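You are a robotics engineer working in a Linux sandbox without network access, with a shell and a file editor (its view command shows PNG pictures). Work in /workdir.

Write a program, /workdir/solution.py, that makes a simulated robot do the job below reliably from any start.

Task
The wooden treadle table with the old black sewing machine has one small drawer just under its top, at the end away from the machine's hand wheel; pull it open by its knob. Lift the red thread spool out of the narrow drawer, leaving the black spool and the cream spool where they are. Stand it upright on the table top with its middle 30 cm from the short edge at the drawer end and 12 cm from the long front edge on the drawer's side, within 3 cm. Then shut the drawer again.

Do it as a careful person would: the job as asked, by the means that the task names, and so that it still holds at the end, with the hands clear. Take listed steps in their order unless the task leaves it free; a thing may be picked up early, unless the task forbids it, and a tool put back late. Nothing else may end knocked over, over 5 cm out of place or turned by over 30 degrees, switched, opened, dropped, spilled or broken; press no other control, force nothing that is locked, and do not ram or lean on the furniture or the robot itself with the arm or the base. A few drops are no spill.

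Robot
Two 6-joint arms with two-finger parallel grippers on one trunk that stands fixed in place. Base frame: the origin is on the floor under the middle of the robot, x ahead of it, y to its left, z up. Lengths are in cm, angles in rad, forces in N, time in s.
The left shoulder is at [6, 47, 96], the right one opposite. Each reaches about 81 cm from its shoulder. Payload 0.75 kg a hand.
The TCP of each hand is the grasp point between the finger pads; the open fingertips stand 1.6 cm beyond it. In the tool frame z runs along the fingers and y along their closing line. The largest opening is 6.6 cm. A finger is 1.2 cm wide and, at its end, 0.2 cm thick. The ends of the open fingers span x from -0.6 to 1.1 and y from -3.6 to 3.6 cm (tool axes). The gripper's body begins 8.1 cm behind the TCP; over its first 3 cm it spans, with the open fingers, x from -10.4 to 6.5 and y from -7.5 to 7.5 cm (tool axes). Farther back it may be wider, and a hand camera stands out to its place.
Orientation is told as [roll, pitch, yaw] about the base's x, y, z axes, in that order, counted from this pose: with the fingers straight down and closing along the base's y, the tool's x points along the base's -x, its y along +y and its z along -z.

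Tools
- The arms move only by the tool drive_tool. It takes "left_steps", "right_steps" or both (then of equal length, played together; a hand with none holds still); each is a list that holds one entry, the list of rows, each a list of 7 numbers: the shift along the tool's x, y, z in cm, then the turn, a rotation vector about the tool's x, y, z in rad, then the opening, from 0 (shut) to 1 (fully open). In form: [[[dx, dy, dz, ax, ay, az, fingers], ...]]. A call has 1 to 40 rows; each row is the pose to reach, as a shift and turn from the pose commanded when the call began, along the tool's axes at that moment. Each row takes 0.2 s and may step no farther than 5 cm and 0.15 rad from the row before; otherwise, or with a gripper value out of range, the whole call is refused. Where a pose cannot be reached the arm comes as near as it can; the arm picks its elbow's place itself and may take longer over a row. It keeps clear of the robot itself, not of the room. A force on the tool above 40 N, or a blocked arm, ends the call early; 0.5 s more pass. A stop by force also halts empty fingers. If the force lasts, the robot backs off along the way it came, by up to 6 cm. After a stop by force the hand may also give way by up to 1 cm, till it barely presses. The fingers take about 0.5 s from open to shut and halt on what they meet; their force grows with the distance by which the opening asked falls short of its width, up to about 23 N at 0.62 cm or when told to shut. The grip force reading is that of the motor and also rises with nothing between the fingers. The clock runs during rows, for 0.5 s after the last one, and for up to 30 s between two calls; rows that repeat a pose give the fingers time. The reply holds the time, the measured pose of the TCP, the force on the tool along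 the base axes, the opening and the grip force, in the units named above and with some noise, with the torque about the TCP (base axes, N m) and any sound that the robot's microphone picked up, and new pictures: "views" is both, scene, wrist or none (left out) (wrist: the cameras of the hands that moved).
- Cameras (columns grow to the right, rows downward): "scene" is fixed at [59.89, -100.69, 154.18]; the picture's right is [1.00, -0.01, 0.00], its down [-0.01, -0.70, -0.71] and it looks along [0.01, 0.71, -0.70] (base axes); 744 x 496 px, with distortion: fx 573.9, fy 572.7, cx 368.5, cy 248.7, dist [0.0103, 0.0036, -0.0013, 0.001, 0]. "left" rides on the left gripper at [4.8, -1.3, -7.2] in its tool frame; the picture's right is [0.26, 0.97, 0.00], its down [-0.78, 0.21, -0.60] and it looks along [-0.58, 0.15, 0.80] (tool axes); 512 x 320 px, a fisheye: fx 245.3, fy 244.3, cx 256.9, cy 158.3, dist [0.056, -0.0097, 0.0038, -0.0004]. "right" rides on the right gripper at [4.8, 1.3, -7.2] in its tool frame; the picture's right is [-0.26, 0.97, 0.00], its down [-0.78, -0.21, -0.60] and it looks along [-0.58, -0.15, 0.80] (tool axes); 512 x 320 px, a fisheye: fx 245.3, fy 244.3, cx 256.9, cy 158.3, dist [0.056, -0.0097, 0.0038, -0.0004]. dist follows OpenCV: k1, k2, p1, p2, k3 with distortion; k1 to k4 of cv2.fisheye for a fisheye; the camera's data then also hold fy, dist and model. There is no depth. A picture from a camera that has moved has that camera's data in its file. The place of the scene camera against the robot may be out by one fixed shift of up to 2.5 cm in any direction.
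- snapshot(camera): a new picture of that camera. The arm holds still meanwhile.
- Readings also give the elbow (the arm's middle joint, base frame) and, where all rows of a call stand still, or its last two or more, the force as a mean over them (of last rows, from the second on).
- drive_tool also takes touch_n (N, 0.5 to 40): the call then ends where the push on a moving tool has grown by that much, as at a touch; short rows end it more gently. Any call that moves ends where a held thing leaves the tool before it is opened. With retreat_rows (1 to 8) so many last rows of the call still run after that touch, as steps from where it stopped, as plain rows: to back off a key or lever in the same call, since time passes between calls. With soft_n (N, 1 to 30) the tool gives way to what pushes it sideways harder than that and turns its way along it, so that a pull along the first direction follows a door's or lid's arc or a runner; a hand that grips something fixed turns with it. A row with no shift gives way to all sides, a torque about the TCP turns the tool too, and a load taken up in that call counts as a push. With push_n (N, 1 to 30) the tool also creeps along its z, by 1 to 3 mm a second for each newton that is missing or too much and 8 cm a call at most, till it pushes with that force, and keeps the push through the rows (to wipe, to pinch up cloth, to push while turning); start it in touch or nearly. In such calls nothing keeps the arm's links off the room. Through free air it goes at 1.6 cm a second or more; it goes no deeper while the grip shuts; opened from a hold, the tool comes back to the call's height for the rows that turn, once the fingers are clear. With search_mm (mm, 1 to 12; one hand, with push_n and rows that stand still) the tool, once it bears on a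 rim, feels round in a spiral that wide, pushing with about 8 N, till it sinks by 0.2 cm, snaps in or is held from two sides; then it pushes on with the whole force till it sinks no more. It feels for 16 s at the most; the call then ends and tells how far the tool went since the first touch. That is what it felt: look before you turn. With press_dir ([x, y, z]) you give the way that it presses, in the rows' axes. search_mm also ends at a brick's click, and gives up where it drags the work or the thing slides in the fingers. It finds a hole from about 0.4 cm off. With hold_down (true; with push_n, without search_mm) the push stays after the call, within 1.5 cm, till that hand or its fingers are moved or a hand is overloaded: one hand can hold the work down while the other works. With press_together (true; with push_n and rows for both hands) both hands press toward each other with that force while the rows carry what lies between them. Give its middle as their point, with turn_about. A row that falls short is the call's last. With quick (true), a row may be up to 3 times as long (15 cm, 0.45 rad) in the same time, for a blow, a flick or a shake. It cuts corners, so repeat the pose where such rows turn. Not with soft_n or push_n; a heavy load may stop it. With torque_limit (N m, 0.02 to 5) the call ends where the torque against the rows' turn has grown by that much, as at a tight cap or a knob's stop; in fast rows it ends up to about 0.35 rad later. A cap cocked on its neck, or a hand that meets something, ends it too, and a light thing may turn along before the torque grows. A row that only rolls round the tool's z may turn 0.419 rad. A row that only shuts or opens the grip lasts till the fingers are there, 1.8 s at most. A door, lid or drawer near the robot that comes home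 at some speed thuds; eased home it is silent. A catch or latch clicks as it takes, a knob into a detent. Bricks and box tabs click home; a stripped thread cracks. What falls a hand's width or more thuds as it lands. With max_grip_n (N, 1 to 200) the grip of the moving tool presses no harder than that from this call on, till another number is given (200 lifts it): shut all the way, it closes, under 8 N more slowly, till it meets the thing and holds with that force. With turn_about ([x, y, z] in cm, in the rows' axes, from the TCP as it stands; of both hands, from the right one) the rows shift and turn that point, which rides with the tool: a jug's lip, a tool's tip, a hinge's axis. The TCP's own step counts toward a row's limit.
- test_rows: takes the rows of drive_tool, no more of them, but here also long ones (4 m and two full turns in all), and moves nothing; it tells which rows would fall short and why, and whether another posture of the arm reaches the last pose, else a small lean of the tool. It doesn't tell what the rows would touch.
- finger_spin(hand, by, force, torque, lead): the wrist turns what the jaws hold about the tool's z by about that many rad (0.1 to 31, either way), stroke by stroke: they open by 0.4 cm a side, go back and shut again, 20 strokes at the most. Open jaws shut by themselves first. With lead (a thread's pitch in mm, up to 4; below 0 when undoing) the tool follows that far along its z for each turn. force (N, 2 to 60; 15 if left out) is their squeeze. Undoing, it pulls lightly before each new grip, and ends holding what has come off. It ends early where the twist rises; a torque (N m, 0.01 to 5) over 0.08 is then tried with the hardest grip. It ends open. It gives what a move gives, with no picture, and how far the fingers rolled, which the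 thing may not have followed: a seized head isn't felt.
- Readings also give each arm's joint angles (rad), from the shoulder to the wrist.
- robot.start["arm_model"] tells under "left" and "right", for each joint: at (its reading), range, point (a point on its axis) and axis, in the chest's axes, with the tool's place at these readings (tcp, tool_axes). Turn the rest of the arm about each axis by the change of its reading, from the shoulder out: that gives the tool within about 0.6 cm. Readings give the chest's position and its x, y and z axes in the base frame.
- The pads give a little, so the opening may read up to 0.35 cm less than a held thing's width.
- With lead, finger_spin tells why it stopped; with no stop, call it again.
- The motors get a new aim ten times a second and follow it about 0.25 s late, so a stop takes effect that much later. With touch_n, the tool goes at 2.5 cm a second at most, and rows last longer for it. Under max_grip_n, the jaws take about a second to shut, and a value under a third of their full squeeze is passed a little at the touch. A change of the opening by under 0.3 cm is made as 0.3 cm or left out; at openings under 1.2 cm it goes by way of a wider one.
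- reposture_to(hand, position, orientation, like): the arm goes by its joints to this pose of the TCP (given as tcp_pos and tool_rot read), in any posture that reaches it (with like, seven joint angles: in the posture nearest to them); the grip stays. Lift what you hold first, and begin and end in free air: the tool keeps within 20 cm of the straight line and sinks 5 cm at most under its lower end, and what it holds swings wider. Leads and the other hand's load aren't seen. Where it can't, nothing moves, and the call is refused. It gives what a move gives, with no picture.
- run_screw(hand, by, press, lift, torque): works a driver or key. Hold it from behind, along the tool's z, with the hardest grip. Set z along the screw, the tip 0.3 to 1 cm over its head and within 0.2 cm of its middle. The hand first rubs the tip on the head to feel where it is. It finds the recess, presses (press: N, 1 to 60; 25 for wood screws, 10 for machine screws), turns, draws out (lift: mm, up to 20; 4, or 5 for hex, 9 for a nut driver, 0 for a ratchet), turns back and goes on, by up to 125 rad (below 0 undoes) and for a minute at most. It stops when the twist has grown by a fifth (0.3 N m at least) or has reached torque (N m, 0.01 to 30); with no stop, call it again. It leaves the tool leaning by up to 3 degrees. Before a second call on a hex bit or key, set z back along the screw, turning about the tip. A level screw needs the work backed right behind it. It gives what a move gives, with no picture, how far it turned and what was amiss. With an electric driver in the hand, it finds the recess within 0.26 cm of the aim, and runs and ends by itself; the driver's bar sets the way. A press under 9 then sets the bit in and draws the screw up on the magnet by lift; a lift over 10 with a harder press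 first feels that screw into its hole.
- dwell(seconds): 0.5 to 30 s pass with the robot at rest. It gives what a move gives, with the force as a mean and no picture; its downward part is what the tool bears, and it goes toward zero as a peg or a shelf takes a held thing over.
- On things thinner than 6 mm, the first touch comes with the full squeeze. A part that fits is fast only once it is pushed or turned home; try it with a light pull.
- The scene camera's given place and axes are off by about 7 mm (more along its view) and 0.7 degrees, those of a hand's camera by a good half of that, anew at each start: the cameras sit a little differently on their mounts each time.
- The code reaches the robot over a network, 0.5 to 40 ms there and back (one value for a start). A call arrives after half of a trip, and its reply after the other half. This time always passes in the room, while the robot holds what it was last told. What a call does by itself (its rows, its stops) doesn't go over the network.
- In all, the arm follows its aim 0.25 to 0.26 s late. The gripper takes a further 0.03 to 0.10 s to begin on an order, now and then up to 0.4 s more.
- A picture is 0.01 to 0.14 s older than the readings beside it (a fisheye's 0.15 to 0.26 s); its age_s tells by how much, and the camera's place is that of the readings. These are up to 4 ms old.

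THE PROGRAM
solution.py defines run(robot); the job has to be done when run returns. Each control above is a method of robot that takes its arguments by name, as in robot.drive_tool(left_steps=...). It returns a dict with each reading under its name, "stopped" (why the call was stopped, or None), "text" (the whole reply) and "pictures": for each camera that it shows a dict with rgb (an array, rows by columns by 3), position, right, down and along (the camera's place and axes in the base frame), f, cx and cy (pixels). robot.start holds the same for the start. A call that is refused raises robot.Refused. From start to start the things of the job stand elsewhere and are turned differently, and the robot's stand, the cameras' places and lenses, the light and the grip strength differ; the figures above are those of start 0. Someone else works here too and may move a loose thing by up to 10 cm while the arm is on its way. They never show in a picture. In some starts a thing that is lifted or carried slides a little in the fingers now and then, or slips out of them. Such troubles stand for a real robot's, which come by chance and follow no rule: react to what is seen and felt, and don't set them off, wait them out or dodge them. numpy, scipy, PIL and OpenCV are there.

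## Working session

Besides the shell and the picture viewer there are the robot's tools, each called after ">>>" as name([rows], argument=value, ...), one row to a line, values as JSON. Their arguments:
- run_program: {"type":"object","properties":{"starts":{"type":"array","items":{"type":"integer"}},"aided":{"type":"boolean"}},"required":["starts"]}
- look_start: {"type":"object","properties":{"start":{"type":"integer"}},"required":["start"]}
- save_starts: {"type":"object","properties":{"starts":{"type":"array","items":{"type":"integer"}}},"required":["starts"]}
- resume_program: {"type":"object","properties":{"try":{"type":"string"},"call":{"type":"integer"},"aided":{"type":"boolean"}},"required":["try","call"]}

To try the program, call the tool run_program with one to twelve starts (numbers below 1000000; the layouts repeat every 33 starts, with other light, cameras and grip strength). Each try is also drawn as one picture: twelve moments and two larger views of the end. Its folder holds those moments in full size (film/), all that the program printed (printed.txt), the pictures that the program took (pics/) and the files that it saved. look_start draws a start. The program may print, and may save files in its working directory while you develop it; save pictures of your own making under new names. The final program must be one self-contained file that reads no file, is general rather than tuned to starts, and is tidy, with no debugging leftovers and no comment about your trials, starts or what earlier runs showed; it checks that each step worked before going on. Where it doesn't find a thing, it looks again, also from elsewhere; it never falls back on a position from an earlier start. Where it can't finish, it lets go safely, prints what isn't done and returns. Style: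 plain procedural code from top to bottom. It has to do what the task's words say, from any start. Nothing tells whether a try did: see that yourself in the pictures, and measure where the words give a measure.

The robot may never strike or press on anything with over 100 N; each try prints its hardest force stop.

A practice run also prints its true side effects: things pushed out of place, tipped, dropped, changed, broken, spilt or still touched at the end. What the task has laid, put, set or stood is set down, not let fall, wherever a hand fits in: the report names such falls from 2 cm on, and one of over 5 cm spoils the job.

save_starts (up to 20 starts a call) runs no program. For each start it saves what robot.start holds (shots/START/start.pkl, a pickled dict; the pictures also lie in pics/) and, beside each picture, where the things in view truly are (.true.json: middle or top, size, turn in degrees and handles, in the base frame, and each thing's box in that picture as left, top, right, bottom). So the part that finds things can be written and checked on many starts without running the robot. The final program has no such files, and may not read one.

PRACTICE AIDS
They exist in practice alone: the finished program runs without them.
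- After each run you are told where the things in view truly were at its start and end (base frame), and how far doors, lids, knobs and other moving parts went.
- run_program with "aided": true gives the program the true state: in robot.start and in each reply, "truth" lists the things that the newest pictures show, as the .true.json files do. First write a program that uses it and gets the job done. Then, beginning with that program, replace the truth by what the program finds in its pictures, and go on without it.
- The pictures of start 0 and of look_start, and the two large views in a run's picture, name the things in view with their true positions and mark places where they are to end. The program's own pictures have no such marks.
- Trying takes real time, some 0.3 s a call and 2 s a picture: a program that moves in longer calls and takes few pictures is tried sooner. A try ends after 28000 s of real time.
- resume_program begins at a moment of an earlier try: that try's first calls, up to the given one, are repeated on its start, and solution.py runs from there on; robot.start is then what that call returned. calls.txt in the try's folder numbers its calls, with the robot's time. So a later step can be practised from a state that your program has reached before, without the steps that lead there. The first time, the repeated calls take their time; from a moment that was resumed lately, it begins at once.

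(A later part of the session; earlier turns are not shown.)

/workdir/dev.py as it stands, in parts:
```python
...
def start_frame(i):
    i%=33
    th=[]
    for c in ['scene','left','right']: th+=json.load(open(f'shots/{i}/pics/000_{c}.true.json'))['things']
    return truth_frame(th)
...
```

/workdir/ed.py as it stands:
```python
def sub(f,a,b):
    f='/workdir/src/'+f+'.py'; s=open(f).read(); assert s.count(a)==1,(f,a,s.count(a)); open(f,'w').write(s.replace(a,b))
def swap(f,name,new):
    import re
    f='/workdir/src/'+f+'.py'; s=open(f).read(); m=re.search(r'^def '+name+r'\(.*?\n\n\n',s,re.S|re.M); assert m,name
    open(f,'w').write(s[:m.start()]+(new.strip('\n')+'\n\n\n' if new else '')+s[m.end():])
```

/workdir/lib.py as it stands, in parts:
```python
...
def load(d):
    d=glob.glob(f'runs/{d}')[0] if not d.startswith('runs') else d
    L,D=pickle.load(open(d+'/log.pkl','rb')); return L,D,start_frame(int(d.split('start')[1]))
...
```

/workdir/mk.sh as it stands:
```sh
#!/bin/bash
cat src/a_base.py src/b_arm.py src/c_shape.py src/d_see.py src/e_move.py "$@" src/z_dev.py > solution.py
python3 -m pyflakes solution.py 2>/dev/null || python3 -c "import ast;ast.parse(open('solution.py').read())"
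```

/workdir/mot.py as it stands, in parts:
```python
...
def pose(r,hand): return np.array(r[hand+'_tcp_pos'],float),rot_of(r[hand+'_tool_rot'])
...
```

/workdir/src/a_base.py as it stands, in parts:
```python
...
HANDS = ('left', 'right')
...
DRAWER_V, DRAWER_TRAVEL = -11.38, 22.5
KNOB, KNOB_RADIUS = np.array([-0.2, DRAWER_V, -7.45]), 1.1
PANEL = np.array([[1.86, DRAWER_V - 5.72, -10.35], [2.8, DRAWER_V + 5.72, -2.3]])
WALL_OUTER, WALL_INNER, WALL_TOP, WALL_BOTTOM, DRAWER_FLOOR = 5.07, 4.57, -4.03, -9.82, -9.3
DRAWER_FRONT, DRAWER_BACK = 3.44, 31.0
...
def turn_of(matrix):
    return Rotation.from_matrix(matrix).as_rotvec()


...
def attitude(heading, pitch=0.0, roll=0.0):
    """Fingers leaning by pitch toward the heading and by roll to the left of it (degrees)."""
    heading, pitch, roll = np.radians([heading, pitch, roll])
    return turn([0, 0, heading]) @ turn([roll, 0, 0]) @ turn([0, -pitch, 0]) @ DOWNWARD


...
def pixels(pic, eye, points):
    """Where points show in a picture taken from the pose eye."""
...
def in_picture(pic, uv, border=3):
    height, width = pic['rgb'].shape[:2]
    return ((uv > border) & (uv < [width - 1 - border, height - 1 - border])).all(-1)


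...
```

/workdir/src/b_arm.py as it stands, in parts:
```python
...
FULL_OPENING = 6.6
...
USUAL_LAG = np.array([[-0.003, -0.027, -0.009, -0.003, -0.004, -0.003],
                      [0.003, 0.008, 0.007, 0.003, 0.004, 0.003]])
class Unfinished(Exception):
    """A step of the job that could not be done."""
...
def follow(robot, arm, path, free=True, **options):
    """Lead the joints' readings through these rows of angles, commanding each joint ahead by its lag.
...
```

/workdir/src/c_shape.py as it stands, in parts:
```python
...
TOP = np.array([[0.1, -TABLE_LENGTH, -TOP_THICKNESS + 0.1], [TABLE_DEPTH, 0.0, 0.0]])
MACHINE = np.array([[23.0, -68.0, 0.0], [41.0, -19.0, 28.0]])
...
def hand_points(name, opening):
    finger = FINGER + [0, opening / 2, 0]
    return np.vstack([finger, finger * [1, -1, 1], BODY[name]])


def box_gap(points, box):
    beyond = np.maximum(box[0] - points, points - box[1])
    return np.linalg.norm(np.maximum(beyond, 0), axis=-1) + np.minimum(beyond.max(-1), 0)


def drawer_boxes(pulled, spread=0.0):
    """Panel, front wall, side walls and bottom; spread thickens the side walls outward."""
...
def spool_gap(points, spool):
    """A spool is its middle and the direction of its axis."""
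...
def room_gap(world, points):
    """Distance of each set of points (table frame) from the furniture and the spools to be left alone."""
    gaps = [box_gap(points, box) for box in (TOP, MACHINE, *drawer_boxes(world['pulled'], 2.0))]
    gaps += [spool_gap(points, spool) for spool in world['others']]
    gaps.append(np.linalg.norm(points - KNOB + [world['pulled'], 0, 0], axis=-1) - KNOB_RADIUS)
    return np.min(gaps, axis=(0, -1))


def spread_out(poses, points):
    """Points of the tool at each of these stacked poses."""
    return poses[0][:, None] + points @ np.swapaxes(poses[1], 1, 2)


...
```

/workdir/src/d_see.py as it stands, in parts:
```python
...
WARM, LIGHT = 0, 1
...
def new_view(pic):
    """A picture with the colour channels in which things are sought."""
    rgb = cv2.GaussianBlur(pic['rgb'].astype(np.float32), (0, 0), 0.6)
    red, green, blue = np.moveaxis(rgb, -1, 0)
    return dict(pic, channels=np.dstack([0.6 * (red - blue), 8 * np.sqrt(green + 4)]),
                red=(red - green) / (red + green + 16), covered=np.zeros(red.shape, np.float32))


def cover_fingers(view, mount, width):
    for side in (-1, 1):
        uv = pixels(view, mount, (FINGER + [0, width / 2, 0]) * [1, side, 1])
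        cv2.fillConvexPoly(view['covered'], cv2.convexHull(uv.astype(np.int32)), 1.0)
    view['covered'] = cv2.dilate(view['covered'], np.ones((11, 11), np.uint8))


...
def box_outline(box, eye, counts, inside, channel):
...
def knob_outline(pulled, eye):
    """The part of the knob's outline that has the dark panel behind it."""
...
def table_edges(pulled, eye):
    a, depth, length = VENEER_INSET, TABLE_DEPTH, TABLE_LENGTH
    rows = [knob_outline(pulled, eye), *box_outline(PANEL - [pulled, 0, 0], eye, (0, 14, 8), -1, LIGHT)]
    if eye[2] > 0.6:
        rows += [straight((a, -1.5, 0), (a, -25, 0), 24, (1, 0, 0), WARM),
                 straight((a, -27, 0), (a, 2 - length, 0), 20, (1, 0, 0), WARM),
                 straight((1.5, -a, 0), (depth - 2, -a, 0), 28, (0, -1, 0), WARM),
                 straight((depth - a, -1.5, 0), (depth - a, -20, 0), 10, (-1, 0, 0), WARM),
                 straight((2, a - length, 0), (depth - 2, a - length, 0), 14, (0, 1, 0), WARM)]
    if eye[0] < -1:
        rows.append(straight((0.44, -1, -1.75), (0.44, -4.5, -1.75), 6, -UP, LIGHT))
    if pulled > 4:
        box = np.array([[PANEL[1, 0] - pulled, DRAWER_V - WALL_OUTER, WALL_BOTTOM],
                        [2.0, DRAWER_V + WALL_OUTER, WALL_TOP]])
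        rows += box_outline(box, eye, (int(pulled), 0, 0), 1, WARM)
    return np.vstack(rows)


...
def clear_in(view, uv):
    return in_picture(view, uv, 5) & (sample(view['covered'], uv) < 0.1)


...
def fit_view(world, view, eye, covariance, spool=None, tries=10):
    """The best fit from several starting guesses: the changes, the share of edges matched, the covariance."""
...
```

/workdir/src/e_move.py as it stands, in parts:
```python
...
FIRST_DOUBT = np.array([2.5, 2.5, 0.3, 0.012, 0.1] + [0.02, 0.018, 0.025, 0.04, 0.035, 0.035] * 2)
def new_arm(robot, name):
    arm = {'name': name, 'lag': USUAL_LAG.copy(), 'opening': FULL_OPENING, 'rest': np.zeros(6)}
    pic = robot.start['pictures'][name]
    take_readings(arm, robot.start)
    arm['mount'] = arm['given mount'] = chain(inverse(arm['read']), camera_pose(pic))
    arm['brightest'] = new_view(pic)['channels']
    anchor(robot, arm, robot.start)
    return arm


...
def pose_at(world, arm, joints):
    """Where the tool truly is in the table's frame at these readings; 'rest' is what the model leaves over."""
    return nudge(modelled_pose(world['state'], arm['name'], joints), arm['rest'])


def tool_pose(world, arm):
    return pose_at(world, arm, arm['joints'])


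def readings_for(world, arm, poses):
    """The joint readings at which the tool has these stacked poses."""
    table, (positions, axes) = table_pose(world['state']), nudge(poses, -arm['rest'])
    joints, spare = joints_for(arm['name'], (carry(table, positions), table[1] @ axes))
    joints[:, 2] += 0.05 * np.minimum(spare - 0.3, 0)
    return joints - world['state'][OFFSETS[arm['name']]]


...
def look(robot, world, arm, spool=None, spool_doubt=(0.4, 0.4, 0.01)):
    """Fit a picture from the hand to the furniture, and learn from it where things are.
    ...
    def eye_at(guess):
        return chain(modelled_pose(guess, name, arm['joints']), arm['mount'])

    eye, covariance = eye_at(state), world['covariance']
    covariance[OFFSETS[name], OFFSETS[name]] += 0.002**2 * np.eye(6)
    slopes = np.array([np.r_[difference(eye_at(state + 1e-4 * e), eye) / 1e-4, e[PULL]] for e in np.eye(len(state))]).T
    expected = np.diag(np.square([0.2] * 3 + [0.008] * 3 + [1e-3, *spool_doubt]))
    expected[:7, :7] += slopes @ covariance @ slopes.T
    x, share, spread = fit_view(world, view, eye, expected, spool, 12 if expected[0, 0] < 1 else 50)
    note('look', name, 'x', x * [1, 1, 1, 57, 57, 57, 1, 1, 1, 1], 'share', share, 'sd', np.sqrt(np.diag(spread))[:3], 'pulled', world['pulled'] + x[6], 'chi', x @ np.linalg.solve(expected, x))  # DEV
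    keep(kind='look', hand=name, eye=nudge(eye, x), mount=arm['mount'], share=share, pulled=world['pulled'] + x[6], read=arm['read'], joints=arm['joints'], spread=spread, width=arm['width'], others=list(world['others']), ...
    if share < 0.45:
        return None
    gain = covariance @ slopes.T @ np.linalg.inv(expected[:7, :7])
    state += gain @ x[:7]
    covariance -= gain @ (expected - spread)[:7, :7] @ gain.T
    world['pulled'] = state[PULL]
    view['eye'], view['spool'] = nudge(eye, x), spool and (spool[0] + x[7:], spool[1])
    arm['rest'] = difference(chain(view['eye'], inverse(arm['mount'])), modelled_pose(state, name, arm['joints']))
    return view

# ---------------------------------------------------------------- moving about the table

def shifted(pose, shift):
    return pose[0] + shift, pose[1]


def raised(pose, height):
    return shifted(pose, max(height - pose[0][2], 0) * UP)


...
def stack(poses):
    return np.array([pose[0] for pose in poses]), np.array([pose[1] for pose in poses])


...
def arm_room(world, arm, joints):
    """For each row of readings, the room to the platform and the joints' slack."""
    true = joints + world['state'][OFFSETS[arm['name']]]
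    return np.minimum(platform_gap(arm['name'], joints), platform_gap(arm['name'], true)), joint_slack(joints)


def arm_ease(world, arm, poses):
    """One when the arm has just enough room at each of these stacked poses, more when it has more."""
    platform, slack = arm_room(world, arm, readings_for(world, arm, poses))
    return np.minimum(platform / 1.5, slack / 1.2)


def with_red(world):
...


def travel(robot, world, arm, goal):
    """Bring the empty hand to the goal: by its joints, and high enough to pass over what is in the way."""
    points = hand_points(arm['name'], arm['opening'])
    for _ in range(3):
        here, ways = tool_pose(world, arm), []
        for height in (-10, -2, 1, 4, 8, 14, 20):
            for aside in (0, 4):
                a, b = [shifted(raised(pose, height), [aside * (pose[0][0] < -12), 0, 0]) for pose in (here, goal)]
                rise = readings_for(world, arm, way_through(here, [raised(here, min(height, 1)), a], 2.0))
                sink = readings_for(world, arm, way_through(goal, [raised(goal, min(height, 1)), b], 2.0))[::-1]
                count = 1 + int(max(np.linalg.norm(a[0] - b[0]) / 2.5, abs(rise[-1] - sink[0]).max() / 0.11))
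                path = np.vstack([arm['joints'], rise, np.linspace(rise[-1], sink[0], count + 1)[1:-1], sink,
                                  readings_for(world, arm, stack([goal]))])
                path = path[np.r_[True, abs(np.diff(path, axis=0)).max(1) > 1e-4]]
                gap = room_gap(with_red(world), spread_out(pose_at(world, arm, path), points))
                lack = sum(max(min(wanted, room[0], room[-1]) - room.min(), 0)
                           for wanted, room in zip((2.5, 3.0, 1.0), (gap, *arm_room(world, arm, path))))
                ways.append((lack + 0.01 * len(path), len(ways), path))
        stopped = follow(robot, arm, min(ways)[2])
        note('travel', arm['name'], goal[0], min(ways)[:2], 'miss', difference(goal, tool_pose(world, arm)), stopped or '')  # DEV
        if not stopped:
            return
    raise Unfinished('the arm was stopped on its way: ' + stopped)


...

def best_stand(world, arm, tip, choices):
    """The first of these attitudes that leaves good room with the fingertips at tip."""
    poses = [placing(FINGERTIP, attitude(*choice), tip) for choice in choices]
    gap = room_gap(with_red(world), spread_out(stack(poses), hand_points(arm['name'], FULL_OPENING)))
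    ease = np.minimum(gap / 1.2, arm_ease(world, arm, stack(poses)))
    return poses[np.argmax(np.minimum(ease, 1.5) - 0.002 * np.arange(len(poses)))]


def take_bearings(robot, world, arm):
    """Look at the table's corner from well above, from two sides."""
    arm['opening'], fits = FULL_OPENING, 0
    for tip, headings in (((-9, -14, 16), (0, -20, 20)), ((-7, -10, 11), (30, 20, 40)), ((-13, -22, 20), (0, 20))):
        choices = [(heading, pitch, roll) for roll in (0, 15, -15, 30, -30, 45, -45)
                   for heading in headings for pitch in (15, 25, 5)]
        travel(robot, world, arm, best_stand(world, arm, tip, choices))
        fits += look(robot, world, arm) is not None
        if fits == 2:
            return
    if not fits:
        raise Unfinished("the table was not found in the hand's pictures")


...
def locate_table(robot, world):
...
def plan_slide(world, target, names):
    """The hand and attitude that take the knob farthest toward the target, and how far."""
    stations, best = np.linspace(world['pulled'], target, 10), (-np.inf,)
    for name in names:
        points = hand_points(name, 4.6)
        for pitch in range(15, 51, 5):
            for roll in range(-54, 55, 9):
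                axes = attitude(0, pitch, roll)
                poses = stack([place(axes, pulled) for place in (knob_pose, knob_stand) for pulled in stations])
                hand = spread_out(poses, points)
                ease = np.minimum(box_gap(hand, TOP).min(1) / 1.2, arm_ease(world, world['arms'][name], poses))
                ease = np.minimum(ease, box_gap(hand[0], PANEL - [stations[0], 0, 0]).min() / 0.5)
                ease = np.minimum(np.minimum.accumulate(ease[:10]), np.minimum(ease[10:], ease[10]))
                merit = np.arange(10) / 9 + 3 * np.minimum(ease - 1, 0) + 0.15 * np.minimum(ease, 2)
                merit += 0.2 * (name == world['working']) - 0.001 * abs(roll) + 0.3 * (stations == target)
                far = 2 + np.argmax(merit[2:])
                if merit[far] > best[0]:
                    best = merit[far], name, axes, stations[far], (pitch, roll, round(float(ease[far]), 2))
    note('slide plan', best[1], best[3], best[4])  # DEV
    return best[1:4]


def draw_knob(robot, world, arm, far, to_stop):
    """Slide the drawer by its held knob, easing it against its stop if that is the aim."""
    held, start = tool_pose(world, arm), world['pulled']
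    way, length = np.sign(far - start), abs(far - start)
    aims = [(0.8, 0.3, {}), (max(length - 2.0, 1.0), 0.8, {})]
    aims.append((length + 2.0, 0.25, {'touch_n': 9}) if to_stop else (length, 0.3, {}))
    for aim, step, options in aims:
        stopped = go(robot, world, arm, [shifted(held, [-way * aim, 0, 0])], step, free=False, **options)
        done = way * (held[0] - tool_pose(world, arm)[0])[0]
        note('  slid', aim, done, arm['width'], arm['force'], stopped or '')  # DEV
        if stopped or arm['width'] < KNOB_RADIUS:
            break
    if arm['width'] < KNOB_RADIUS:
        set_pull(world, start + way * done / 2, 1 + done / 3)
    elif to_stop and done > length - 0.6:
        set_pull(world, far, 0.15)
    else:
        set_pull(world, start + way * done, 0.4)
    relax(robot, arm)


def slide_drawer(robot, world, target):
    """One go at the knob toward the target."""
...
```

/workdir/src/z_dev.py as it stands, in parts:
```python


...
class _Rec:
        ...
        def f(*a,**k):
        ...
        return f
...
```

View /workdir/z.png

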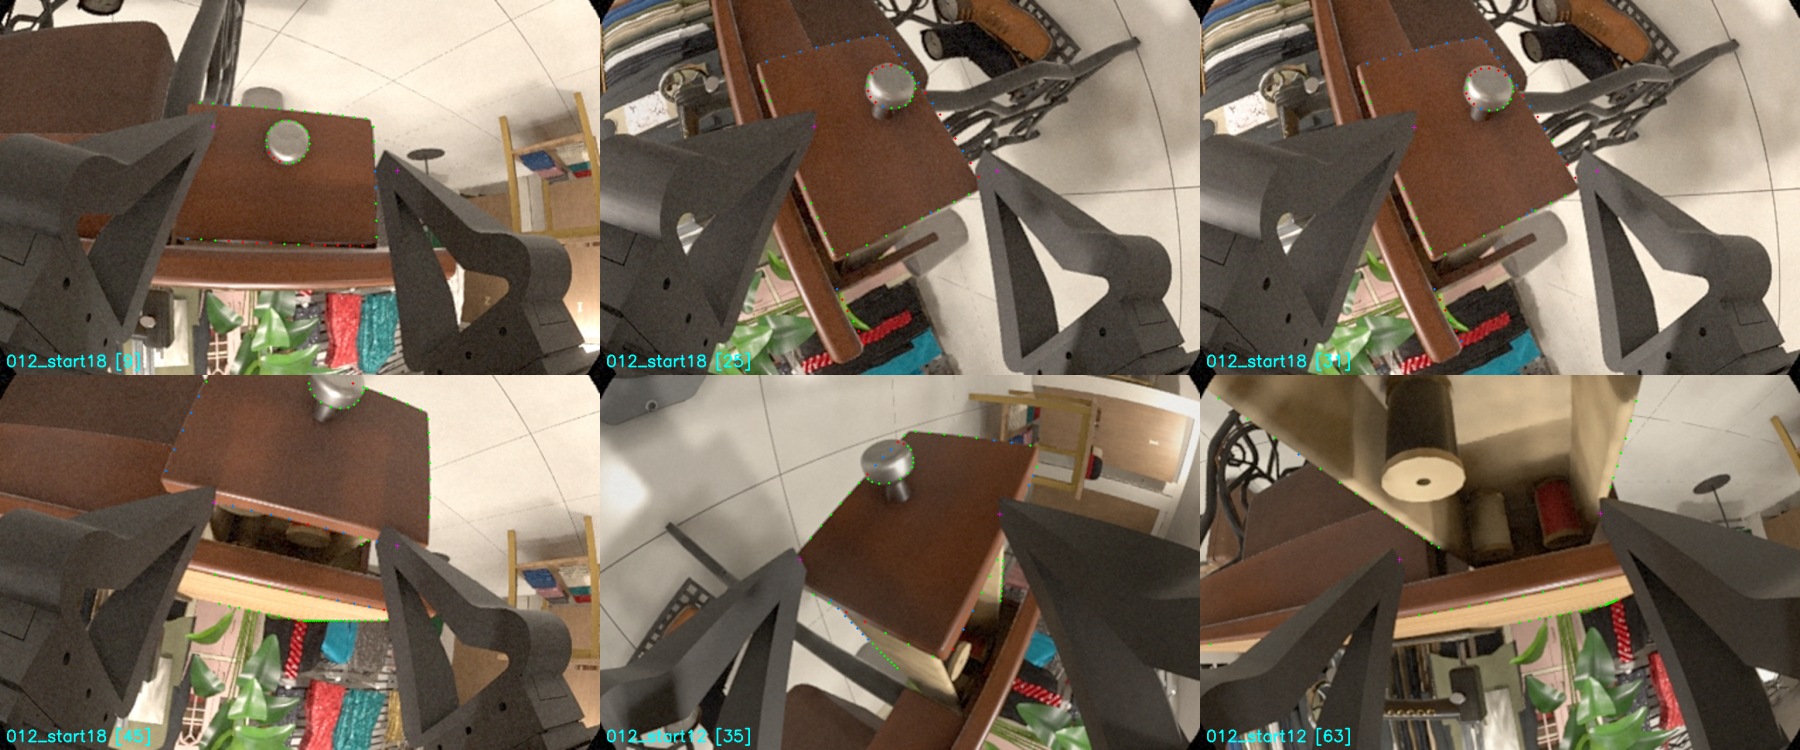

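```bash
cd /workdir && cat dev.py | head -30 && cat > lib2.py <<'E'
from lib import *
def note(*a): pass
def keep(**k): pass
exec(open('/workdir/src/e_move.py').read())
import os
for _f in ('f_spool','g_job'):
    if os.path.exists(f'/workdir/src/{_f}.py'): exec(open(f'/workdir/src/{_f}.py').read())
def fake_world(i,pulled=0.0):
    T=start_frame(i); st=np.zeros(17); st[:3]=T[0]; st[3]=turn_of(T[1])[2]; st[4]=pulled
    arms={n:dict(name=n,rest=np.zeros(6),opening=6.6,lag=USUAL_LAG.copy(),mount=(np.array([4.8,1.3*(1 if n=='right' else -1),-7.2]),np.array([[.26*(-1 if n=='right' else 1),.97,0],[-.78,.21*(-1 if n=='right' else 1),-.6],[-.58,.15*(-1 if n=='right' else 1),.8]]).T)) for n in HANDS}
    return dict(pulled=pulled,others=[],red=None,working=None,state=st,covariance=np.diag(FIRST_DOUBT**2),arms=arms)
E
cat > q1.py <<'E'
from lib2 import *
for i in (0,7,4,11,2,18,20):
    w=fake_world(i,22.5)
    for name in HANDS:
        res=[]
        pts=hand_points(name,4.6)
        for pitch in range(10,51,5):
            for roll in range(-99,100,9):
                axes=attitude(0,pitch,roll)
                poses=stack([f(axes,d) for f in (knob_pose,knob_stand) for d in (17,20,23)])
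                j=readings_for(w,w['arms'][name],poses); pl,sl=arm_room(w,w['arms'][name],j)
                pg=box_gap(spread_out(poses,pts)[0],PANEL-[17,0,0]).min()
                res.append((round(min(pl.min()/1.5,sl.min()/1.2,pg/.5),2),pitch,roll,round(pl.min(),1),round(sl.min(),1),round(pg,2)))
        res.sort(reverse=True); print(i,name,[tuple(map(float,r)) for r in res[:4]])
E
python3 q1.py
```

```text
import pickle,json
from geo import *
def truth_frame(things):
    top=[t for t in things if t['name']=='treadle table top'][0]
    yaw=np.radians(top['yaw']+90); Rt=rv([0,0,yaw])
    return np.array(top['top'])+Rt@[-22,38,0],Rt
def start_frame(i):
    i%=33
    th=[]
    for c in ['scene','left','right']: th+=json.load(open(f'shots/{i}/pics/000_{c}.true.json'))['things']
    return truth_frame(th)
def box_edges(lo,hi):
    E=[]
    for a in range(3):
        b,c=[i for i in range(3) if i!=a]
        for s in (lo[b],hi[b]):
            for t in (lo[c],hi[c]):
                p=np.zeros(3);q=np.zeros(3);p[a]=lo[a];q[a]=hi[a];p[b]=q[b]=s;p[c]=q[c]=t;E.append((p,q))
    return E
def big(pic,S=3,gamma=0.7):
    im=cv2.resize(pic['rgb'][...,::-1],None,fx=S,fy=S,interpolation=cv2.INTER_CUBIC)
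    return (255*(im/255.)**gamma).astype('u1')
def draw(im,pic,P,S,col=(0,255,0)):
    for u in project(pic,P):
        if abs(u).max()<3000: cv2.circle(im,(int(round((u[0]+.5)*S-.5)),int(round((u[1]+.5)*S-.5))),1,col,-1)
def seg(p,q,n=40): return np.linspace(p,q,n)
0 left [(-0.88, 10.0, 0.0, -1.3, 0.3, 0.29), (-1.32, 15.0, 0.0, -2.0, 0.0, 0.62), (-1.34, 10.0, -9.0, -2.0, 2.1, -0.08), (-1.58, 15.0, -9.0, -2.4, 1.8, 0.41)]
0 right [(1.28, 20.0, 72.0, 2.1, 1.5, 0.9), (0.82, 15.0, 72.0, 3.1, 1.5, 0.41), (0.82, 15.0, 63.0, 1.5, 2.9, 0.41), (0.8, 20.0, 63.0, 1.2, 2.9, 0.9)]
7 left [(-0.54, 10.0, 9.0, -0.8, 1.3, -0.08), (-0.88, 10.0, 0.0, -1.3, 3.0, 0.29), (-1.08, 15.0, 9.0, -1.6, 1.1, 0.41), (-1.32, 15.0, 0.0, -2.0, 2.8, 0.62)]
7 right [(0.95, 20.0, 72.0, 1.4, 1.2, 0.9), (0.82, 15.0, 72.0, 3.0, 1.2, 0.41), (0.82, 15.0, 63.0, 1.5, 2.4, 0.41), (0.73, 20.0, 63.0, 1.1, 2.5, 0.9)]
4 left [(2.09, 25.0, -63.0, 3.1, 2.8, 1.14), (2.06, 20.0, -54.0, 3.1, 4.3, 1.05), (1.81, 20.0, -63.0, 3.9, 3.0, 0.9), (1.73, 30.0, -63.0, 2.6, 2.4, 1.08)]
4 right [(-0.82, 10.0, 18.0, -0.9, -1.0, -0.08), (-1.15, 10.0, 27.0, -1.7, 0.6, -0.08), (-1.32, 15.0, 18.0, -1.5, -1.6, 0.41), (-1.37, 10.0, 36.0, -2.0, 1.3, -0.08)]
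11 left [(2.09, 25.0, -63.0, 3.1, 2.6, 1.14), (2.06, 20.0, -54.0, 3.1, 3.7, 1.05), (1.81, 20.0, -63.0, 3.9, 2.6, 0.9), (1.6, 20.0, -45.0, 2.4, 3.7, 0.97)]
11 right [(-0.05, 10.0, 0.0, 1.0, -0.1, 0.29), (-0.15, 10.0, 9.0, 0.0, 1.9, -0.08), (-0.33, 15.0, 0.0, 0.2, -0.4, 0.62), (-0.43, 15.0, 9.0, -0.6, 1.6, 0.41)]
2 left [(2.28, 25.0, -36.0, 7.4, 4.3, 1.14), (2.28, 25.0, -45.0, 7.9, 5.1, 1.14), (2.28, 25.0, -54.0, 8.5, 4.0, 1.14), (2.25, 25.0, -63.0, 9.1, 2.7, 1.14)]
2 right [(-2.49, 10.0, 18.0, 7.4, -3.0, -0.08), (-2.54, 15.0, 18.0, 6.9, -3.1, 0.41), (-2.55, 10.0, 9.0, 9.8, -3.1, -0.08), (-2.62, 15.0, 9.0, 9.5, -3.1, 0.41)]
18 left [(2.06, 20.0, -54.0, 3.1, 4.3, 1.05), (1.98, 25.0, -63.0, 3.1, 2.4, 1.14), (1.81, 20.0, -63.0, 3.9, 2.8, 0.9), (1.6, 20.0, -45.0, 2.4, 4.8, 0.97)]
18 right [(-2.34, 10.0, 9.0, 3.2, -2.8, -0.08), (-2.4, 15.0, 9.0, 3.4, -2.9, 0.41), (-2.48, 20.0, 9.0, 3.8, -3.0, 0.91), (-2.49, 10.0, 45.0, -3.7, -2.2, 0.15)]
20 left [(-3.95, 45.0, -45.0, 7.3, -4.7, 0.93), (-3.99, 40.0, -45.0, 8.6, -4.8, 0.97), (-4.01, 30.0, -54.0, 9.3, -4.8, 1.08), (-4.04, 35.0, -54.0, 7.7, -4.8, 1.02)]
20 right [(2.28, 25.0, -9.0, 6.1, 2.8, 1.14), (2.28, 25.0, -18.0, 7.1, 4.3, 1.14), (2.28, 25.0, -27.0, 8.1, 5.9, 1.14), (2.28, 25.0, -36.0, 8.8, 5.5, 1.14)]
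```

```bash
cd /workdir && cat > p1.py <<'E'
from ed import *
sub('d_see',"""    rows = [knob_outline(pulled, eye), *box_outline(PANEL - [pulled, 0, 0], eye, (0, 14, 8), -1, LIGHT)]
""","""    panel = np.vstack(box_outline(PANEL - [pulled, 0, 0], eye, (0, 14, 8), -1, LIGHT))
    # The panel's top edge has a glint; it is clear only with the open drawer behind it.
    rows = [knob_outline(pulled, eye), panel[(panel[:, 2] < PANEL[1, 2]) | (eye[2] > 1 and pulled > 6)]]
""")
sub('e_move',"if share < 0.45:","if share < (0.33 if sure else 0.5):")
sub('e_move',"""    x, share, spread = fit_view(world, view, eye, expected, spool, 12 if expected[0, 0] < 1 else 50)""",
"""    sure = expected[0, 0] < 1
    x, share, spread = fit_view(world, view, eye, expected, spool, 12 if sure else 50)""")
sub('e_move',"range(-54, 55, 9)","range(-72, 73, 9)")
sub('e_move',"""    arm['brightest'] = new_view(pic)['channels']
""","""    arm['first view'] = new_view(pic)
    arm['brightest'] = arm['first view']['channels']
    cover_fingers(arm['first view'], arm['mount'], FULL_OPENING)
""")
swap('e_move','best_stand','''
def look_from(robot, world, arm, eye, sights):
    """Bring the hand's camera to the place eye, turned so that it sees most of these points, and look."""
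    poses, view = (eye - ATTITUDES @ arm['mount'][0], ATTITUDES), arm['first view']
    uv = pixels(view, arm['mount'], (np.asarray(sights) - poses[0][:, None]) @ ATTITUDES)
    seen = (clear_in(view, uv) * (2 + in_picture(view, uv, 35)) / 3).mean(1)
    gap = room_gap(with_red(world), spread_out(poses, hand_points(arm['name'], FULL_OPENING)))
    ease = np.minimum(gap / 1.5, arm_ease(world, arm, poses))
    swing = abs(readings_for(world, arm, poses) - arm['joints']).max(1)
    best = np.argmax(seen + 2 * np.minimum(ease - 1, 0) + 0.1 * np.minimum(ease, 2) - 0.05 * swing)
    note('vantage', np.array(eye, float), 'seen', seen[best], 'ease', ease[best], 'swing', swing[best], 'z', ATTITUDES[best][:, 2])  # DEV
    if ease[best] < 0.3:
        return None
    arm['opening'] = FULL_OPENING
    travel(robot, world, arm, (poses[0][best], ATTITUDES[best]))
    return look(robot, world, arm)
''')
swap('e_move','take_bearings','''
def take_bearings(robot, world, arm):
    """Look at the table's corner from well above, from two sides."""
    sights = [(0, 3, 0), (0, -12, 0), (0, -28, 0), (15, 0, 0), (30, 0, 0), (-6, -11, -7), KNOB - [world['pulled'], 0, 0]]
    fits = 0
    for eye in ((-15, -15, 23), (-13, -8, 18), (-18, -22, 26), (-18, -4, 26)):
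        fits += look_from(robot, world, arm, eye, sights) is not None
        if fits == 2:
            return
    if not fits:
        raise Unfinished("the table was not found in the hand's pictures")
''')
sub('e_move',"""# ---------------------------------------------------------------- moving about the table

""","""# ---------------------------------------------------------------- moving about the table

ATTITUDES = np.array([attitude(heading, pitch, roll) for heading in range(-90, 91, 15)
                      for pitch in range(-30, 61, 10) for roll in range(-45, 46, 15)])


""")
E
python3 p1.py && cat > e2.py <<'E'
def run(robot):
    world = {'pulled': 0.0, 'others': [], 'red': None, 'working': None,
             'state': np.zeros(len(FIRST_DOUBT)), 'covariance': np.diag(FIRST_DOUBT**2)}
    world['arms'] = {name: new_arm(robot, name) for name in HANDS}
    locate_table(robot, world)
    try:
        for _ in range(5):
            if world["pulled"] < 22: slide_drawer(robot, world, DRAWER_TRAVEL)
        arm = world['arms'][world['working']]
        front = DRAWER_FRONT - world['pulled']
        def floor(a, b): return [(u, DRAWER_V + v, w) for u in np.linspace(a, b, 5) for v in (-3, 0, 3) for w in (-8.5, -4.3)]
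        for eye, sights in (((-9, DRAWER_V - 3, 13), floor(front, -3) + [(0, -5, 0), (0, -18, 0)]), ((-18, DRAWER_V + 3, 12), floor(front + 3, 1) + [(0, -5, 0), (0, -18, 0)]), ((-13, DRAWER_V, 3.5), floor(-7, 7))):
            look_from(robot, world, arm, eye, sights)
    except Unfinished as e: note('UNFINISHED', e)
E
./mk.sh e2.py
```

```text
(no output)
```

>>> run_program(starts=[7,12,18,13,15,16], aided=true)

```text
start 7: the program ran to its end; ended at 119 s after 71 calls; force stops 0; side effects: old spool was dragged, not carried; picture: runs/013_start7/film.png
truly, at the start (base frame, cm): treadle table drawer middle [59.1, 10.8, 68.4], slid to 0.0 (shut 0.0, open 22.5); treadle table top top [75.5, -11.5, 76.0], turned -70.0 degrees
truly, at the end (base frame, cm): treadle table drawer middle [38.6, 3.4, 68.4], slid to 21.88 (shut 0.0, open 22.5); thread spool middle [35.3, 1.4, 69.2], turned -25.0 degrees; treadle table top top [75.5, -11.5, 76.0], turned -70.0 degrees; thread spool middle [41.8, 1.5, 69.2], turned -89.0 degrees; thread spool middle [53.1, 5.6, 69.2], turned -89.0 degrees
truly, parts that move: treadle table drawer slides from 0 (shut) to 225 (open) mm: 0 at the start, 0 to 218.8 on the way, 218.8 at the end

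start 12: the program ran to its end; ended at 101 s after 67 calls; force stops 0; side effects: old spool was dragged, not carried; picture: runs/013_start12/film.png
truly, at the start (base frame, cm): treadle table drawer middle [59.1, 5.8, 68.4], slid to 0.0 (shut 0.0, open 22.5); treadle table top top [75.5, -16.5, 76.0], turned -70.0 degrees
truly, at the end (base frame, cm): treadle table drawer middle [41.2, -0.7, 68.4], slid to 19.14 (shut 0.0, open 22.5); thread spool middle [53.8, 6.9, 69.2], turned -115.0 degrees; treadle table top top [75.5, -16.5, 76.0], turned -70.0 degrees; thread spool middle [43.9, -2.5, 69.2], turned -90.0 degrees; thread spool middle [55.1, 1.5, 69.2], turned -90.0 degrees
truly, parts that move: treadle table drawer slides from 0 (shut) to 225 (open) mm: 0 at the start, 0 to 225 on the way, 191.4 at the end

start 18: the program ran to its end; ended at 87 s after 46 calls; force stops 0; side effects: old spool was dragged, not carried; picture: runs/013_start18/film.png
truly, at the start (base frame, cm): treadle table drawer middle [60.1, 4.7, 68.4], slid to 0.0 (shut 0.0, open 22.5); treadle table top top [55.9, -22.6, 76.0], turned -115.0 degrees
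truly, at the end (base frame, cm): treadle table drawer middle [39.9, 14.2, 68.4], slid to 22.34 (shut 0.0, open 22.5); thread spool middle [37.7, 17.4, 69.2], turned 101.0 degrees; treadle table top top [55.9, -22.6, 76.0], turned -115.0 degrees; thread spool middle [43.4, 9.3, 69.2], turned -135.0 degrees; thread spool middle [32.5, 14.4, 69.2], turned -135.0 degrees; old sewing machine hand wheel middle [56.9, -47.6, 89.2], turned to -0.0 degrees (shut 0.0, open 360.0)
truly, parts that move: treadle table drawer slides from 0 (shut) to 225 (open) mm: 0 at the start, 0 to 225 on the way, 223.4 at the end; old sewing machine hand wheel turns from 0 (shut) to 360 (open) degrees: -0 at the start, -0 to -0 on the way, -0 at the end

start 13: the program ran to its end; ended at 74 s after 40 calls; force stops 0; side effects: old spool was dragged, not carried; picture: runs/013_start13/film.png
truly, at the start (base frame, cm): treadle table drawer middle [59.1, 5.8, 68.4], slid to 0.0 (shut 0.0, open 22.5); treadle table top top [75.5, -16.5, 76.0], turned -70.0 degrees
truly, at the end (base frame, cm): treadle table drawer middle [38.0, -1.9, 68.4], slid to 22.5 (shut 0.0, open 22.5); thread spool middle [40.5, -4.0, 69.2], turned -20.0 degrees; treadle table top top [75.5, -16.5, 76.0], turned -70.0 degrees; thread spool middle [35.6, -3.8, 69.2], turned -90.0 degrees; thread spool middle [46.9, 0.3, 69.2], turned -90.0 degrees
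truly, parts that move: treadle table drawer slides from 0 (shut) to 225 (open) mm: 0 at the start, 0 to 225 on the way, 225 at the end

start 15: the program ran to its end; ended at 85 s after 44 calls; force stops 0; side effects: old spool was dragged, not carried; picture: runs/013_start15/film.png
truly, at the start (base frame, cm): treadle table drawer middle [60.1, -9.4, 68.4], slid to 0.0 (shut 0.0, open 22.5); treadle table top top [55.9, -36.8, 76.0], turned -115.0 degrees; old sewing machine hand wheel middle [56.9, -61.7, 89.2], turned to -0.0 degrees (shut 0.0, open 360.0)
truly, at the end (base frame, cm): treadle table drawer middle [39.7, 0.1, 68.4], slid to 22.5 (shut 0.0, open 22.5); thread spool middle [43.0, 0.8, 69.2], turned -124.0 degrees; treadle table top top [55.9, -36.8, 76.0], turned -115.0 degrees; thread spool middle [40.1, -3.0, 69.2], turned -135.0 degrees; thread spool middle [51.0, -8.1, 69.2], turned -135.0 degrees; old sewing machine hand wheel middle [56.9, -61.7, 89.2], turned to -0.0 degrees (shut 0.0, open 360.0)
truly, parts that move: treadle table drawer slides from 0 (shut) to 225 (open) mm: 0 at the start, 0 to 225 on the way, 225 at the end; old sewing machine hand wheel turns from 0 (shut) to 360 (open) degrees: -0 at the start, -0 to -0 on the way, -0 at the end

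start 16: the program ran to its end; ended at 69 s after 39 calls; force stops 0; side effects: old spool was dragged, not carried; picture: runs/013_start16/film.png
truly, at the start (base frame, cm): treadle table drawer middle [59.1, 5.8, 68.4], slid to 0.0 (shut 0.0, open 22.5); treadle table top top [75.5, -16.5, 76.0], turned -70.0 degrees
truly, at the end (base frame, cm): treadle table drawer middle [38.0, -1.9, 68.4], slid to 22.5 (shut 0.0, open 22.5); thread spool middle [49.8, 5.1, 69.2], turned -99.0 degrees; treadle table top top [75.5, -16.5, 76.0], turned -70.0 degrees; thread spool middle [44.0, 3.4, 69.2], turned -90.0 degrees; thread spool middle [32.7, -0.7, 69.2], turned -90.0 degrees
truly, parts that move: treadle table drawer slides from 0 (shut) to 225 (open) mm: 0 at the start, 0 to 225 on the way, 225 at the end
```

```bash
cd /workdir && for s in 12 7; do echo == $s; cut -c1-200 runs/013_start$s/notes.txt | grep -v "^\[[0-9]*\] look" | tail -42; done
```

```text
== 12
[2] slide plan right 7.5 (45, 9, 1.0)
[3] vantage [-15.0, -15.0, 23.0] seen 1.0 ease 5.13 swing 0.71 z [0.21, 0.54, -0.81]
[4] travel right [-8.63, -11.72, 17.82] (0.1, 0) miss [0.3, 0.26, 1.04, 0.02, -0.02, -0.0] 
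[5] vantage [-13.0, -8.0, 18.0] seen 0.95 ease 4.37 swing 0.71 z [0.34, 0.24, -0.91]
[6] travel right [-6.57, -8.35, 13.88] (0.08, 0) miss [0.24, 0.11, 0.37, 0.01, -0.01, -0.0] 
[7] slide plan right 7.54 (40, 0, 1.03)
[8] travel right [-3.89, -11.38, -2.66] (0.13, 4) miss [0.05, 0.02, 0.1, -0.0, -0.0, 0.0] 
[11] at knob [-0.06, 0.17, -0.09, 0.0, 0.0, 0.01]
[12] knob 2.14 [0.11, 0.01, 0.01, 0.0, -0.0, -0.0]
[13]   slid 0.8 0.5 2.14 [13.4, 20.6, -10.0] 
[14]   slid 5.49 5.19 2.14 [11.6, 17.3, -11.2] 
[15]   slid 7.49 7.11 2.14 [11.6, 17.0, -10.3] 
[20] slide plan right 19.12 (25, 63, 1.31)
[20] slide plan right 19.12 (25, 63, 1.31)
[21] travel right [-9.77, -16.34, -4.92] (np.float64(0.34), 0) miss [-0.08, 0.01, -0.05, 0.0, -0.0, -0.0] 
[24] at knob [0.06, -0.09, 0.02, -0.0, -0.0, -0.0]
[25] knob 2.14 [0.15, -0.09, 0.03, -0.0, -0.0, -0.01]
[26]   slid 0.8 0.63 2.13 [13.9, 13.2, -18.9] 
[27]   slid 9.88 9.45 2.14 [11.4, 12.2, -21.0] 
[28]   slid 11.88 11.41 2.13 [9.7, 11.4, -21.8] 
[33] slide plan right 22.5 (20, 72, 1.16)
[33] slide plan right 22.5 (20, 72, 1.16)
[34] travel right [-19.43, -17.1, -5.59] (np.float64(0.09529226692683276), 0) miss [-0.12, -0.01, -0.16, 0.0, 0.01, -0.01] 
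[37] at knob [-0.01, -0.06, -0.1, 0.0, 0.0, -0.0]
[38] knob 2.14 [-0.0, 0.05, -0.03, 0.0, 0.0, -0.0]
[39]   slid 0.8 0.36 2.14 [9.6, 9.2, -22.5] 
[40]   slid 1.92 1.49 2.14 [10.4, 9.5, -21.6] 
[41]   slid 5.92 3.08 2.14 [-0.7, 0.0, 0.9] stopped in row 10 (right hand): the force on the tool changed by as much as was asked; the commanded pose now lies on the row's line, as far along as the to
[46] slide plan right 22.5 (20, 72, 1.22)
[46] slide plan right 22.5 (20, 72, 1.22)
[47] travel right [-22.06, -17.14, -5.58] (np.float64(0.02), 0) miss [-0.52, -0.09, -0.75, -0.01, 0.01, 0.0] 
[52] at knob [0.03, -0.04, -0.07, -0.01, -0.0, -0.0]
[53] knob 2.14 [0.02, 0.03, -0.0, -0.0, -0.0, 0.0]
[54]   slid 0.8 0.45 2.14 [8.6, 10.4, -0.2] 
[55]   slid 1.0 0.55 2.14 [9.3, 11.3, -0.5] 
[56]   slid 2.95 1.11 2.14 [-3.0, -0.2, 5.7] stopped in row 7 (right hand): the force on the tool changed by as much as was asked; the commanded pose now lies on the row's line, as far along as the to
[61] vantage [-9.0, -14.38, 13.0] seen 0.99 ease 4.7 swing 2.71 z [-0.06, 0.55, -0.84]
[62] travel right [-7.92, -15.09, 5.46] (np.float64(2.9880372168227667), 1) miss [0.32, -0.07, 0.65, -0.01, -0.02, -0.0] 
[63] vantage [-18.0, -8.38, 12.0] seen 0.99 ease 3.45 swing 0.6 z [-0.17, 0.0, -0.98]
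[64] travel right [-14.37, -9.78, 5.41] (0.07, 0) miss [-0.04, 0.23, 0.33, 0.0, -0.0, -0.01] 
[65] vantage [-13.0, -11.38, 3.5] seen 0.93 ease 1.81 swing 0.62 z [0.39, -0.15, -0.91]
[66] travel right [-6.17, -11.99, 0.1] (0.07, 0) miss [0.25, 0.12, 0.26, -0.0, -0.01, 0.0] 
== 7
[6] travel left [-7.62, -10.44, 11.48] (0.11, 0) miss [-0.09, -0.23, 0.66, -0.01, -0.0, -0.0] 
[7] slide plan left 5.05 (45, -9, 1.16)
[8] travel left [-4.29, -10.68, -3.05] (0.21, 4) miss [0.23, 0.63, -0.29, 0.02, -0.0, 0.0] 
[12] at knob [0.03, -0.01, -0.13, 0.0, 0.0, -0.0]
[13] knob 1.95 [0.01, -0.04, -0.17, 0.0, 0.0, -0.01]
[14]   slid 0.8 0.77 1.93 [15.9, -20.5, -6.6] 
[15]   slid 2.96 2.72 1.93 [13.7, -18.4, -4.1] 
[16]   slid 4.96 4.83 1.93 [11.1, -12.5, -2.5] 
[21] slide plan left 18.59 (15, 0, 1.24)
[21] slide plan left 18.59 (15, 0, 1.24)
[22] travel left [-6.37, -11.38, -1.58] (np.float64(0.11), 2) miss [0.15, -0.3, 0.29, -0.01, 0.0, 0.0] 
[25] at knob [0.1, 0.14, -0.0, -0.0, 0.0, 0.0]
[26] knob 2.12 [0.11, 0.0, 0.0, -0.01, 0.0, 0.0]
[27]   slid 0.8 0.39 2.12 [17.4, -22.4, -12.5] 
[28]   slid 11.52 10.98 2.12 [11.6, -16.6, -9.5] 
[29]   slid 13.52 12.98 2.12 [-4.2, 23.1, 9.4] 
[34] slide plan right 22.5 (20, 63, 1.62)
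[35] vantage [-15.0, -15.0, 23.0] seen 0.95 ease 3.5 swing 0.96 z [0.29, 0.6, -0.75]
[36] travel right [-11.73, -14.58, 14.79] (0.19, 0) miss [0.11, 0.24, 0.8, 0.01, -0.01, 0.0] 
[37] vantage [-13.0, -8.0, 18.0] seen 0.81 ease 2.98 swing 0.65 z [0.13, 0.48, -0.87]
[38] travel right [-7.7, -6.47, 10.99] (0.07, 0) miss [0.26, -0.04, 0.61, 0.01, -0.01, -0.0] 
[39] slide plan right 21.98 (20, 72, 1.06)
[40] travel right [-18.87, -17.07, -5.6] (np.float64(0.27), 6) miss [-0.25, 0.07, -0.13, 0.0, 0.01, 0.01] 
[43] at knob [-0.09, 0.08, -0.02, -0.01, 0.0, 0.0]
[44] knob 2.12 [0.05, 0.09, 0.07, -0.0, 0.0, 0.0]
[45]   slid 0.8 0.37 2.12 [7.6, 9.6, -8.8] 
[46]   slid 2.17 1.68 2.1 [7.6, 10.2, -12.9] 
[47]   slid 4.17 3.43 2.1 [7.9, 8.6, -11.0] 
[52] slide plan right 22.5 (15, 63, 0.82)
[52] slide plan right 22.5 (15, 63, 0.82)
[53] travel right [-21.59, -16.77, -4.7] (np.float64(0.04), 0) miss [-0.05, -0.14, -0.01, -0.0, 0.01, -0.01] 
[56] at knob [0.03, -0.12, 0.09, -0.0, 0.0, -0.0]
[57] knob 2.12 [0.07, -0.1, -0.03, 0.0, 0.01, -0.0]
[58]   slid 0.8 0.7 2.12 [7.5, 10.5, -16.2] 
[59]   slid 1.0 0.73 2.12 [3.7, 5.2, 5.0] 
[60]   slid 3.27 0.72 2.12 [-2.3, -2.2, 1.1] stopped in row 1 (right hand): the force on the tool changed by as much as was asked; the commanded pose now lies on the row's line, as far along as the to
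[65] vantage [-9.0, -14.38, 13.0] seen 0.99 ease 3.64 swing 2.69 z [-0.06, 0.55, -0.84]
[66] travel right [-7.71, -14.04, 4.18] (np.float64(0.7568827621392773), 6) miss [-0.3, 0.26, -0.64, -0.01, 0.01, -0.0] 
[67] vantage [-18.0, -8.38, 12.0] seen 0.97 ease 3.95 swing 0.47 z [0.07, 0.25, -0.97]
[68] travel right [-13.19, -8.7, 4.49] (0.06, 0) miss [0.33, 0.22, 0.48, 0.01, -0.01, -0.01] 
[69] vantage [-13.0, -11.38, 3.5] seen 0.93 ease 1.11 swing 0.65 z [0.39, -0.15, -0.91]
[70] travel right [-5.61, -11.89, -1.48] (np.float64(0.07), 0) miss [-0.03, -0.29, -0.32, -0.0, 0.01, 0.0] 
```

```bash
cd /workdir && cat > p2.py <<'E'
from ed import *
swap('c_shape','room_gap','''
def room_gap(world, points, spools, lid=False):
    """Distance of each set of points from the furniture and these spools; with lid the drawer counts as full."""
    boxes = drawer_boxes(world['pulled'], 2.0)
    if lid:
        boxes[-1, :, 1], boxes[-1, 1, 2] = (DRAWER_V - WALL_OUTER, DRAWER_V + WALL_OUTER), WALL_TOP
    gaps = [box_gap(points, box) for box in (TOP, MACHINE, *boxes)] + [spool_gap(points, spool) for spool in spools]
    gaps.append(np.linalg.norm(points - KNOB + [world['pulled'], 0, 0], axis=-1) - KNOB_RADIUS)
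    return np.min(gaps, axis=(0, -1))
''')
swap('e_move','with_red','''
def open_room(world, arm, poses):
    """The room round the empty hand, which is to keep out of the drawer."""
    points = spread_out(poses, hand_points(arm['name'], FULL_OPENING))
    return room_gap(world, points, [world['red']] if world['red'] else [], lid=True)


def joint_path(corners):
    counts = 2 + (abs(np.diff(corners, axis=0)) / [0.05, 0.05, 0.07, 0.11, 0.1, 0.12]).max(1).astype(int)
    return np.vstack([corners[0], *[np.linspace(a, b, n)[1:] for a, b, n in zip(corners, corners[1:], counts)]])


def plan_travel(world, arm, goal):
    """A path of the joints to the goal, by way of two places that are varied till it keeps clear of everything."""
    here, rng = tool_pose(world, arm), np.random.default_rng(0)
    ends = np.array([arm['joints'], readings_for(world, arm, stack([goal]))[0]])

    def rated(places):
        path = joint_path(np.insert(ends, 1, places, axis=0))
        poses = pose_at(world, arm, path)
        gone = np.r_[0, np.cumsum(np.linalg.norm(np.diff(poses[0], axis=0), axis=1))]
        lack = 0.0
        for wanted, room in zip((2.5, 3.0, 1.0), (open_room(world, arm, poses), *arm_room(world, arm, path))):
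            growing = np.minimum(room[0] + 0.03 * wanted * gone, room[-1] + 0.03 * wanted * (gone[-1] - gone))
            lack += np.square(np.maximum(np.minimum(growing - 0.15, wanted) - room, 0)).sum()
        return lack + 0.001 * len(path), lack, places, path

    guesses = [[shifted(raised(pose, height), -back * pose[1][:, 2]) for pose in (here, goal)]
               for height in (-20, 1, 5, 10, 18) for back in (0, 4)]
    best = min((rated(readings_for(world, arm, stack(guess))) for guess in guesses), key=lambda way: way[0])
    for _ in range(500):
        if best[1] < 0.02:
            break
        change = rng.normal(size=(2, 6)) * [0.1, 0.1, 0.12, 0.3, 0.2, 0.3] * rng.uniform(0, 1, (2, 1))**2 * 2
        best = min(best, rated(best[2] + change), key=lambda way: way[0])
    note('path', arm['name'], goal[0], 'lack', best[1], 'rows', len(best[3]), 'tries', _)  # DEV
    return best[3]
''')
swap('e_move','travel','''
def travel(robot, world, arm, goal):
    for _ in range(3):
        stopped = follow(robot, arm, plan_travel(world, arm, goal))
        if stopped: note('TRAVEL STOPPED', stopped)  # DEV
        if not stopped:
            return
    raise Unfinished('the arm was stopped on its way: ' + stopped)
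''')
sub('e_move',"""    gap = room_gap(with_red(world), spread_out(poses, hand_points(arm['name'], FULL_OPENING)))
    ease = np.minimum(gap / 1.5, arm_ease(world, arm, poses))
""","""    ease = np.minimum(open_room(world, arm, poses) / 1.5, arm_ease(world, arm, poses))
""")
sub('e_move',"(length + 2.0, 0.25, {'touch_n': 9})","(length + 1.4, 0.25, {'touch_n': 20})")
E
python3 p2.py && cat > q2.py <<'E'
from lib2 import *
import lib2
lib2.note=print
L,D,T=load('013_start12')
k=[k for k in D if k['n']==61][0]
w=fake_world(12,22.5); w['state']=k['state']; a=w['arms']['right']; a['joints']=k['joints']
k2=[k for k in D if k['n']==63][0]
t=time.time(); p=plan_travel(w,a,pose_at(w,a,k2['joints'])); print(time.time()-t)
P=pose_at(w,a,p); print(np.c_[P[0],open_room(w,a,P),np.array(arm_room(w,a,p)).T][::2])
E
python3 q2.py
```

```text
path right [ -8.3  -15.05   4.84] lack 2.3976781288167577e-05 rows 45 tries 77
0.6353161334991455
[[-22.96 -17.07  -5.33   1.56   2.86   2.27]
 [-22.77 -19.06  -4.89   1.56   2.94   2.26]
 [-22.8  -21.14  -4.44   2.54   3.35   2.25]
 [-23.07 -23.29  -3.98   4.63   3.84   2.24]
 [-23.58 -25.5   -3.52   6.93   4.18   2.23]
 [-24.33 -27.74  -3.06   9.16   4.3    2.22]
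 [-25.32 -29.98  -2.6   11.5    4.29   2.21]
 [-26.55 -32.21  -2.16  13.92   4.11   2.2 ]
 [-28.01 -34.4   -1.72  16.41   3.77   2.2 ]
 [-29.71 -36.52  -1.31  18.95   3.27   2.19]
 [-26.87 -36.98  -3.16  15.6    6.83   3.34]
 [-22.79 -37.46  -4.02  10.97  10.91   4.49]
 [-17.61 -37.53  -3.48   6.59  15.25   5.64]
 [-11.69 -36.8   -1.21   6.53  19.63   6.79]
 [ -5.6  -35.02   3.03   3.8   23.44   6.63]
 [ -0.05 -32.09   9.33   6.25  26.93   5.44]
 [  4.22 -28.18  17.59  14.61  30.51   4.24]
 [  6.52 -23.68  27.56  14.38  34.45   3.04]
 [  6.   -20.29  29.23  15.2   34.54   3.04]
 [  3.64 -18.35  21.99  15.67  29.76   4.24]
 [  0.34 -16.83  15.43  11.9   25.37   5.44]
 [ -3.72 -15.73   9.68   8.69  21.17   5.82]
 [ -8.3  -15.05   4.84   6.56  16.41   5.97]]
```

```bash
cd /workdir && cat > p3.py <<'E'
from ed import *
sub('e_move',"""    for _ in range(500):
        if best[1] < 0.02:
            break
""","""    for _ in range(500 if best[1] > 0.03 else 0):
""")
sub('e_move',", 'tries', _)",")")
E
python3 p3.py && python3 q2.py | awk 'NR<3 || NR%2==0' && ./mk.sh e2.py
```

```text
path right [ -8.3  -15.05   4.84] lack 0.0 rows 32
3.712137460708618
 [-23.06 -18.59  -6.86   1.6    4.11   2.07]
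 [-23.16 -24.17 -10.59   4.21   8.23   1.69]
 [-22.7  -33.03 -14.97  11.48  13.15   1.3 ]
 [-17.27 -29.33  -9.23   4.7   13.57   4.27]
 [-12.77 -23.92  -1.45   3.35  14.19   6.13]
 [-10.21 -17.23   8.7    9.84  14.51   5.79]
 [ -9.39 -14.07  11.71  12.65  16.11   6.25]
 [ -8.48 -14.84   6.14   7.55  16.73   6.14]]
```

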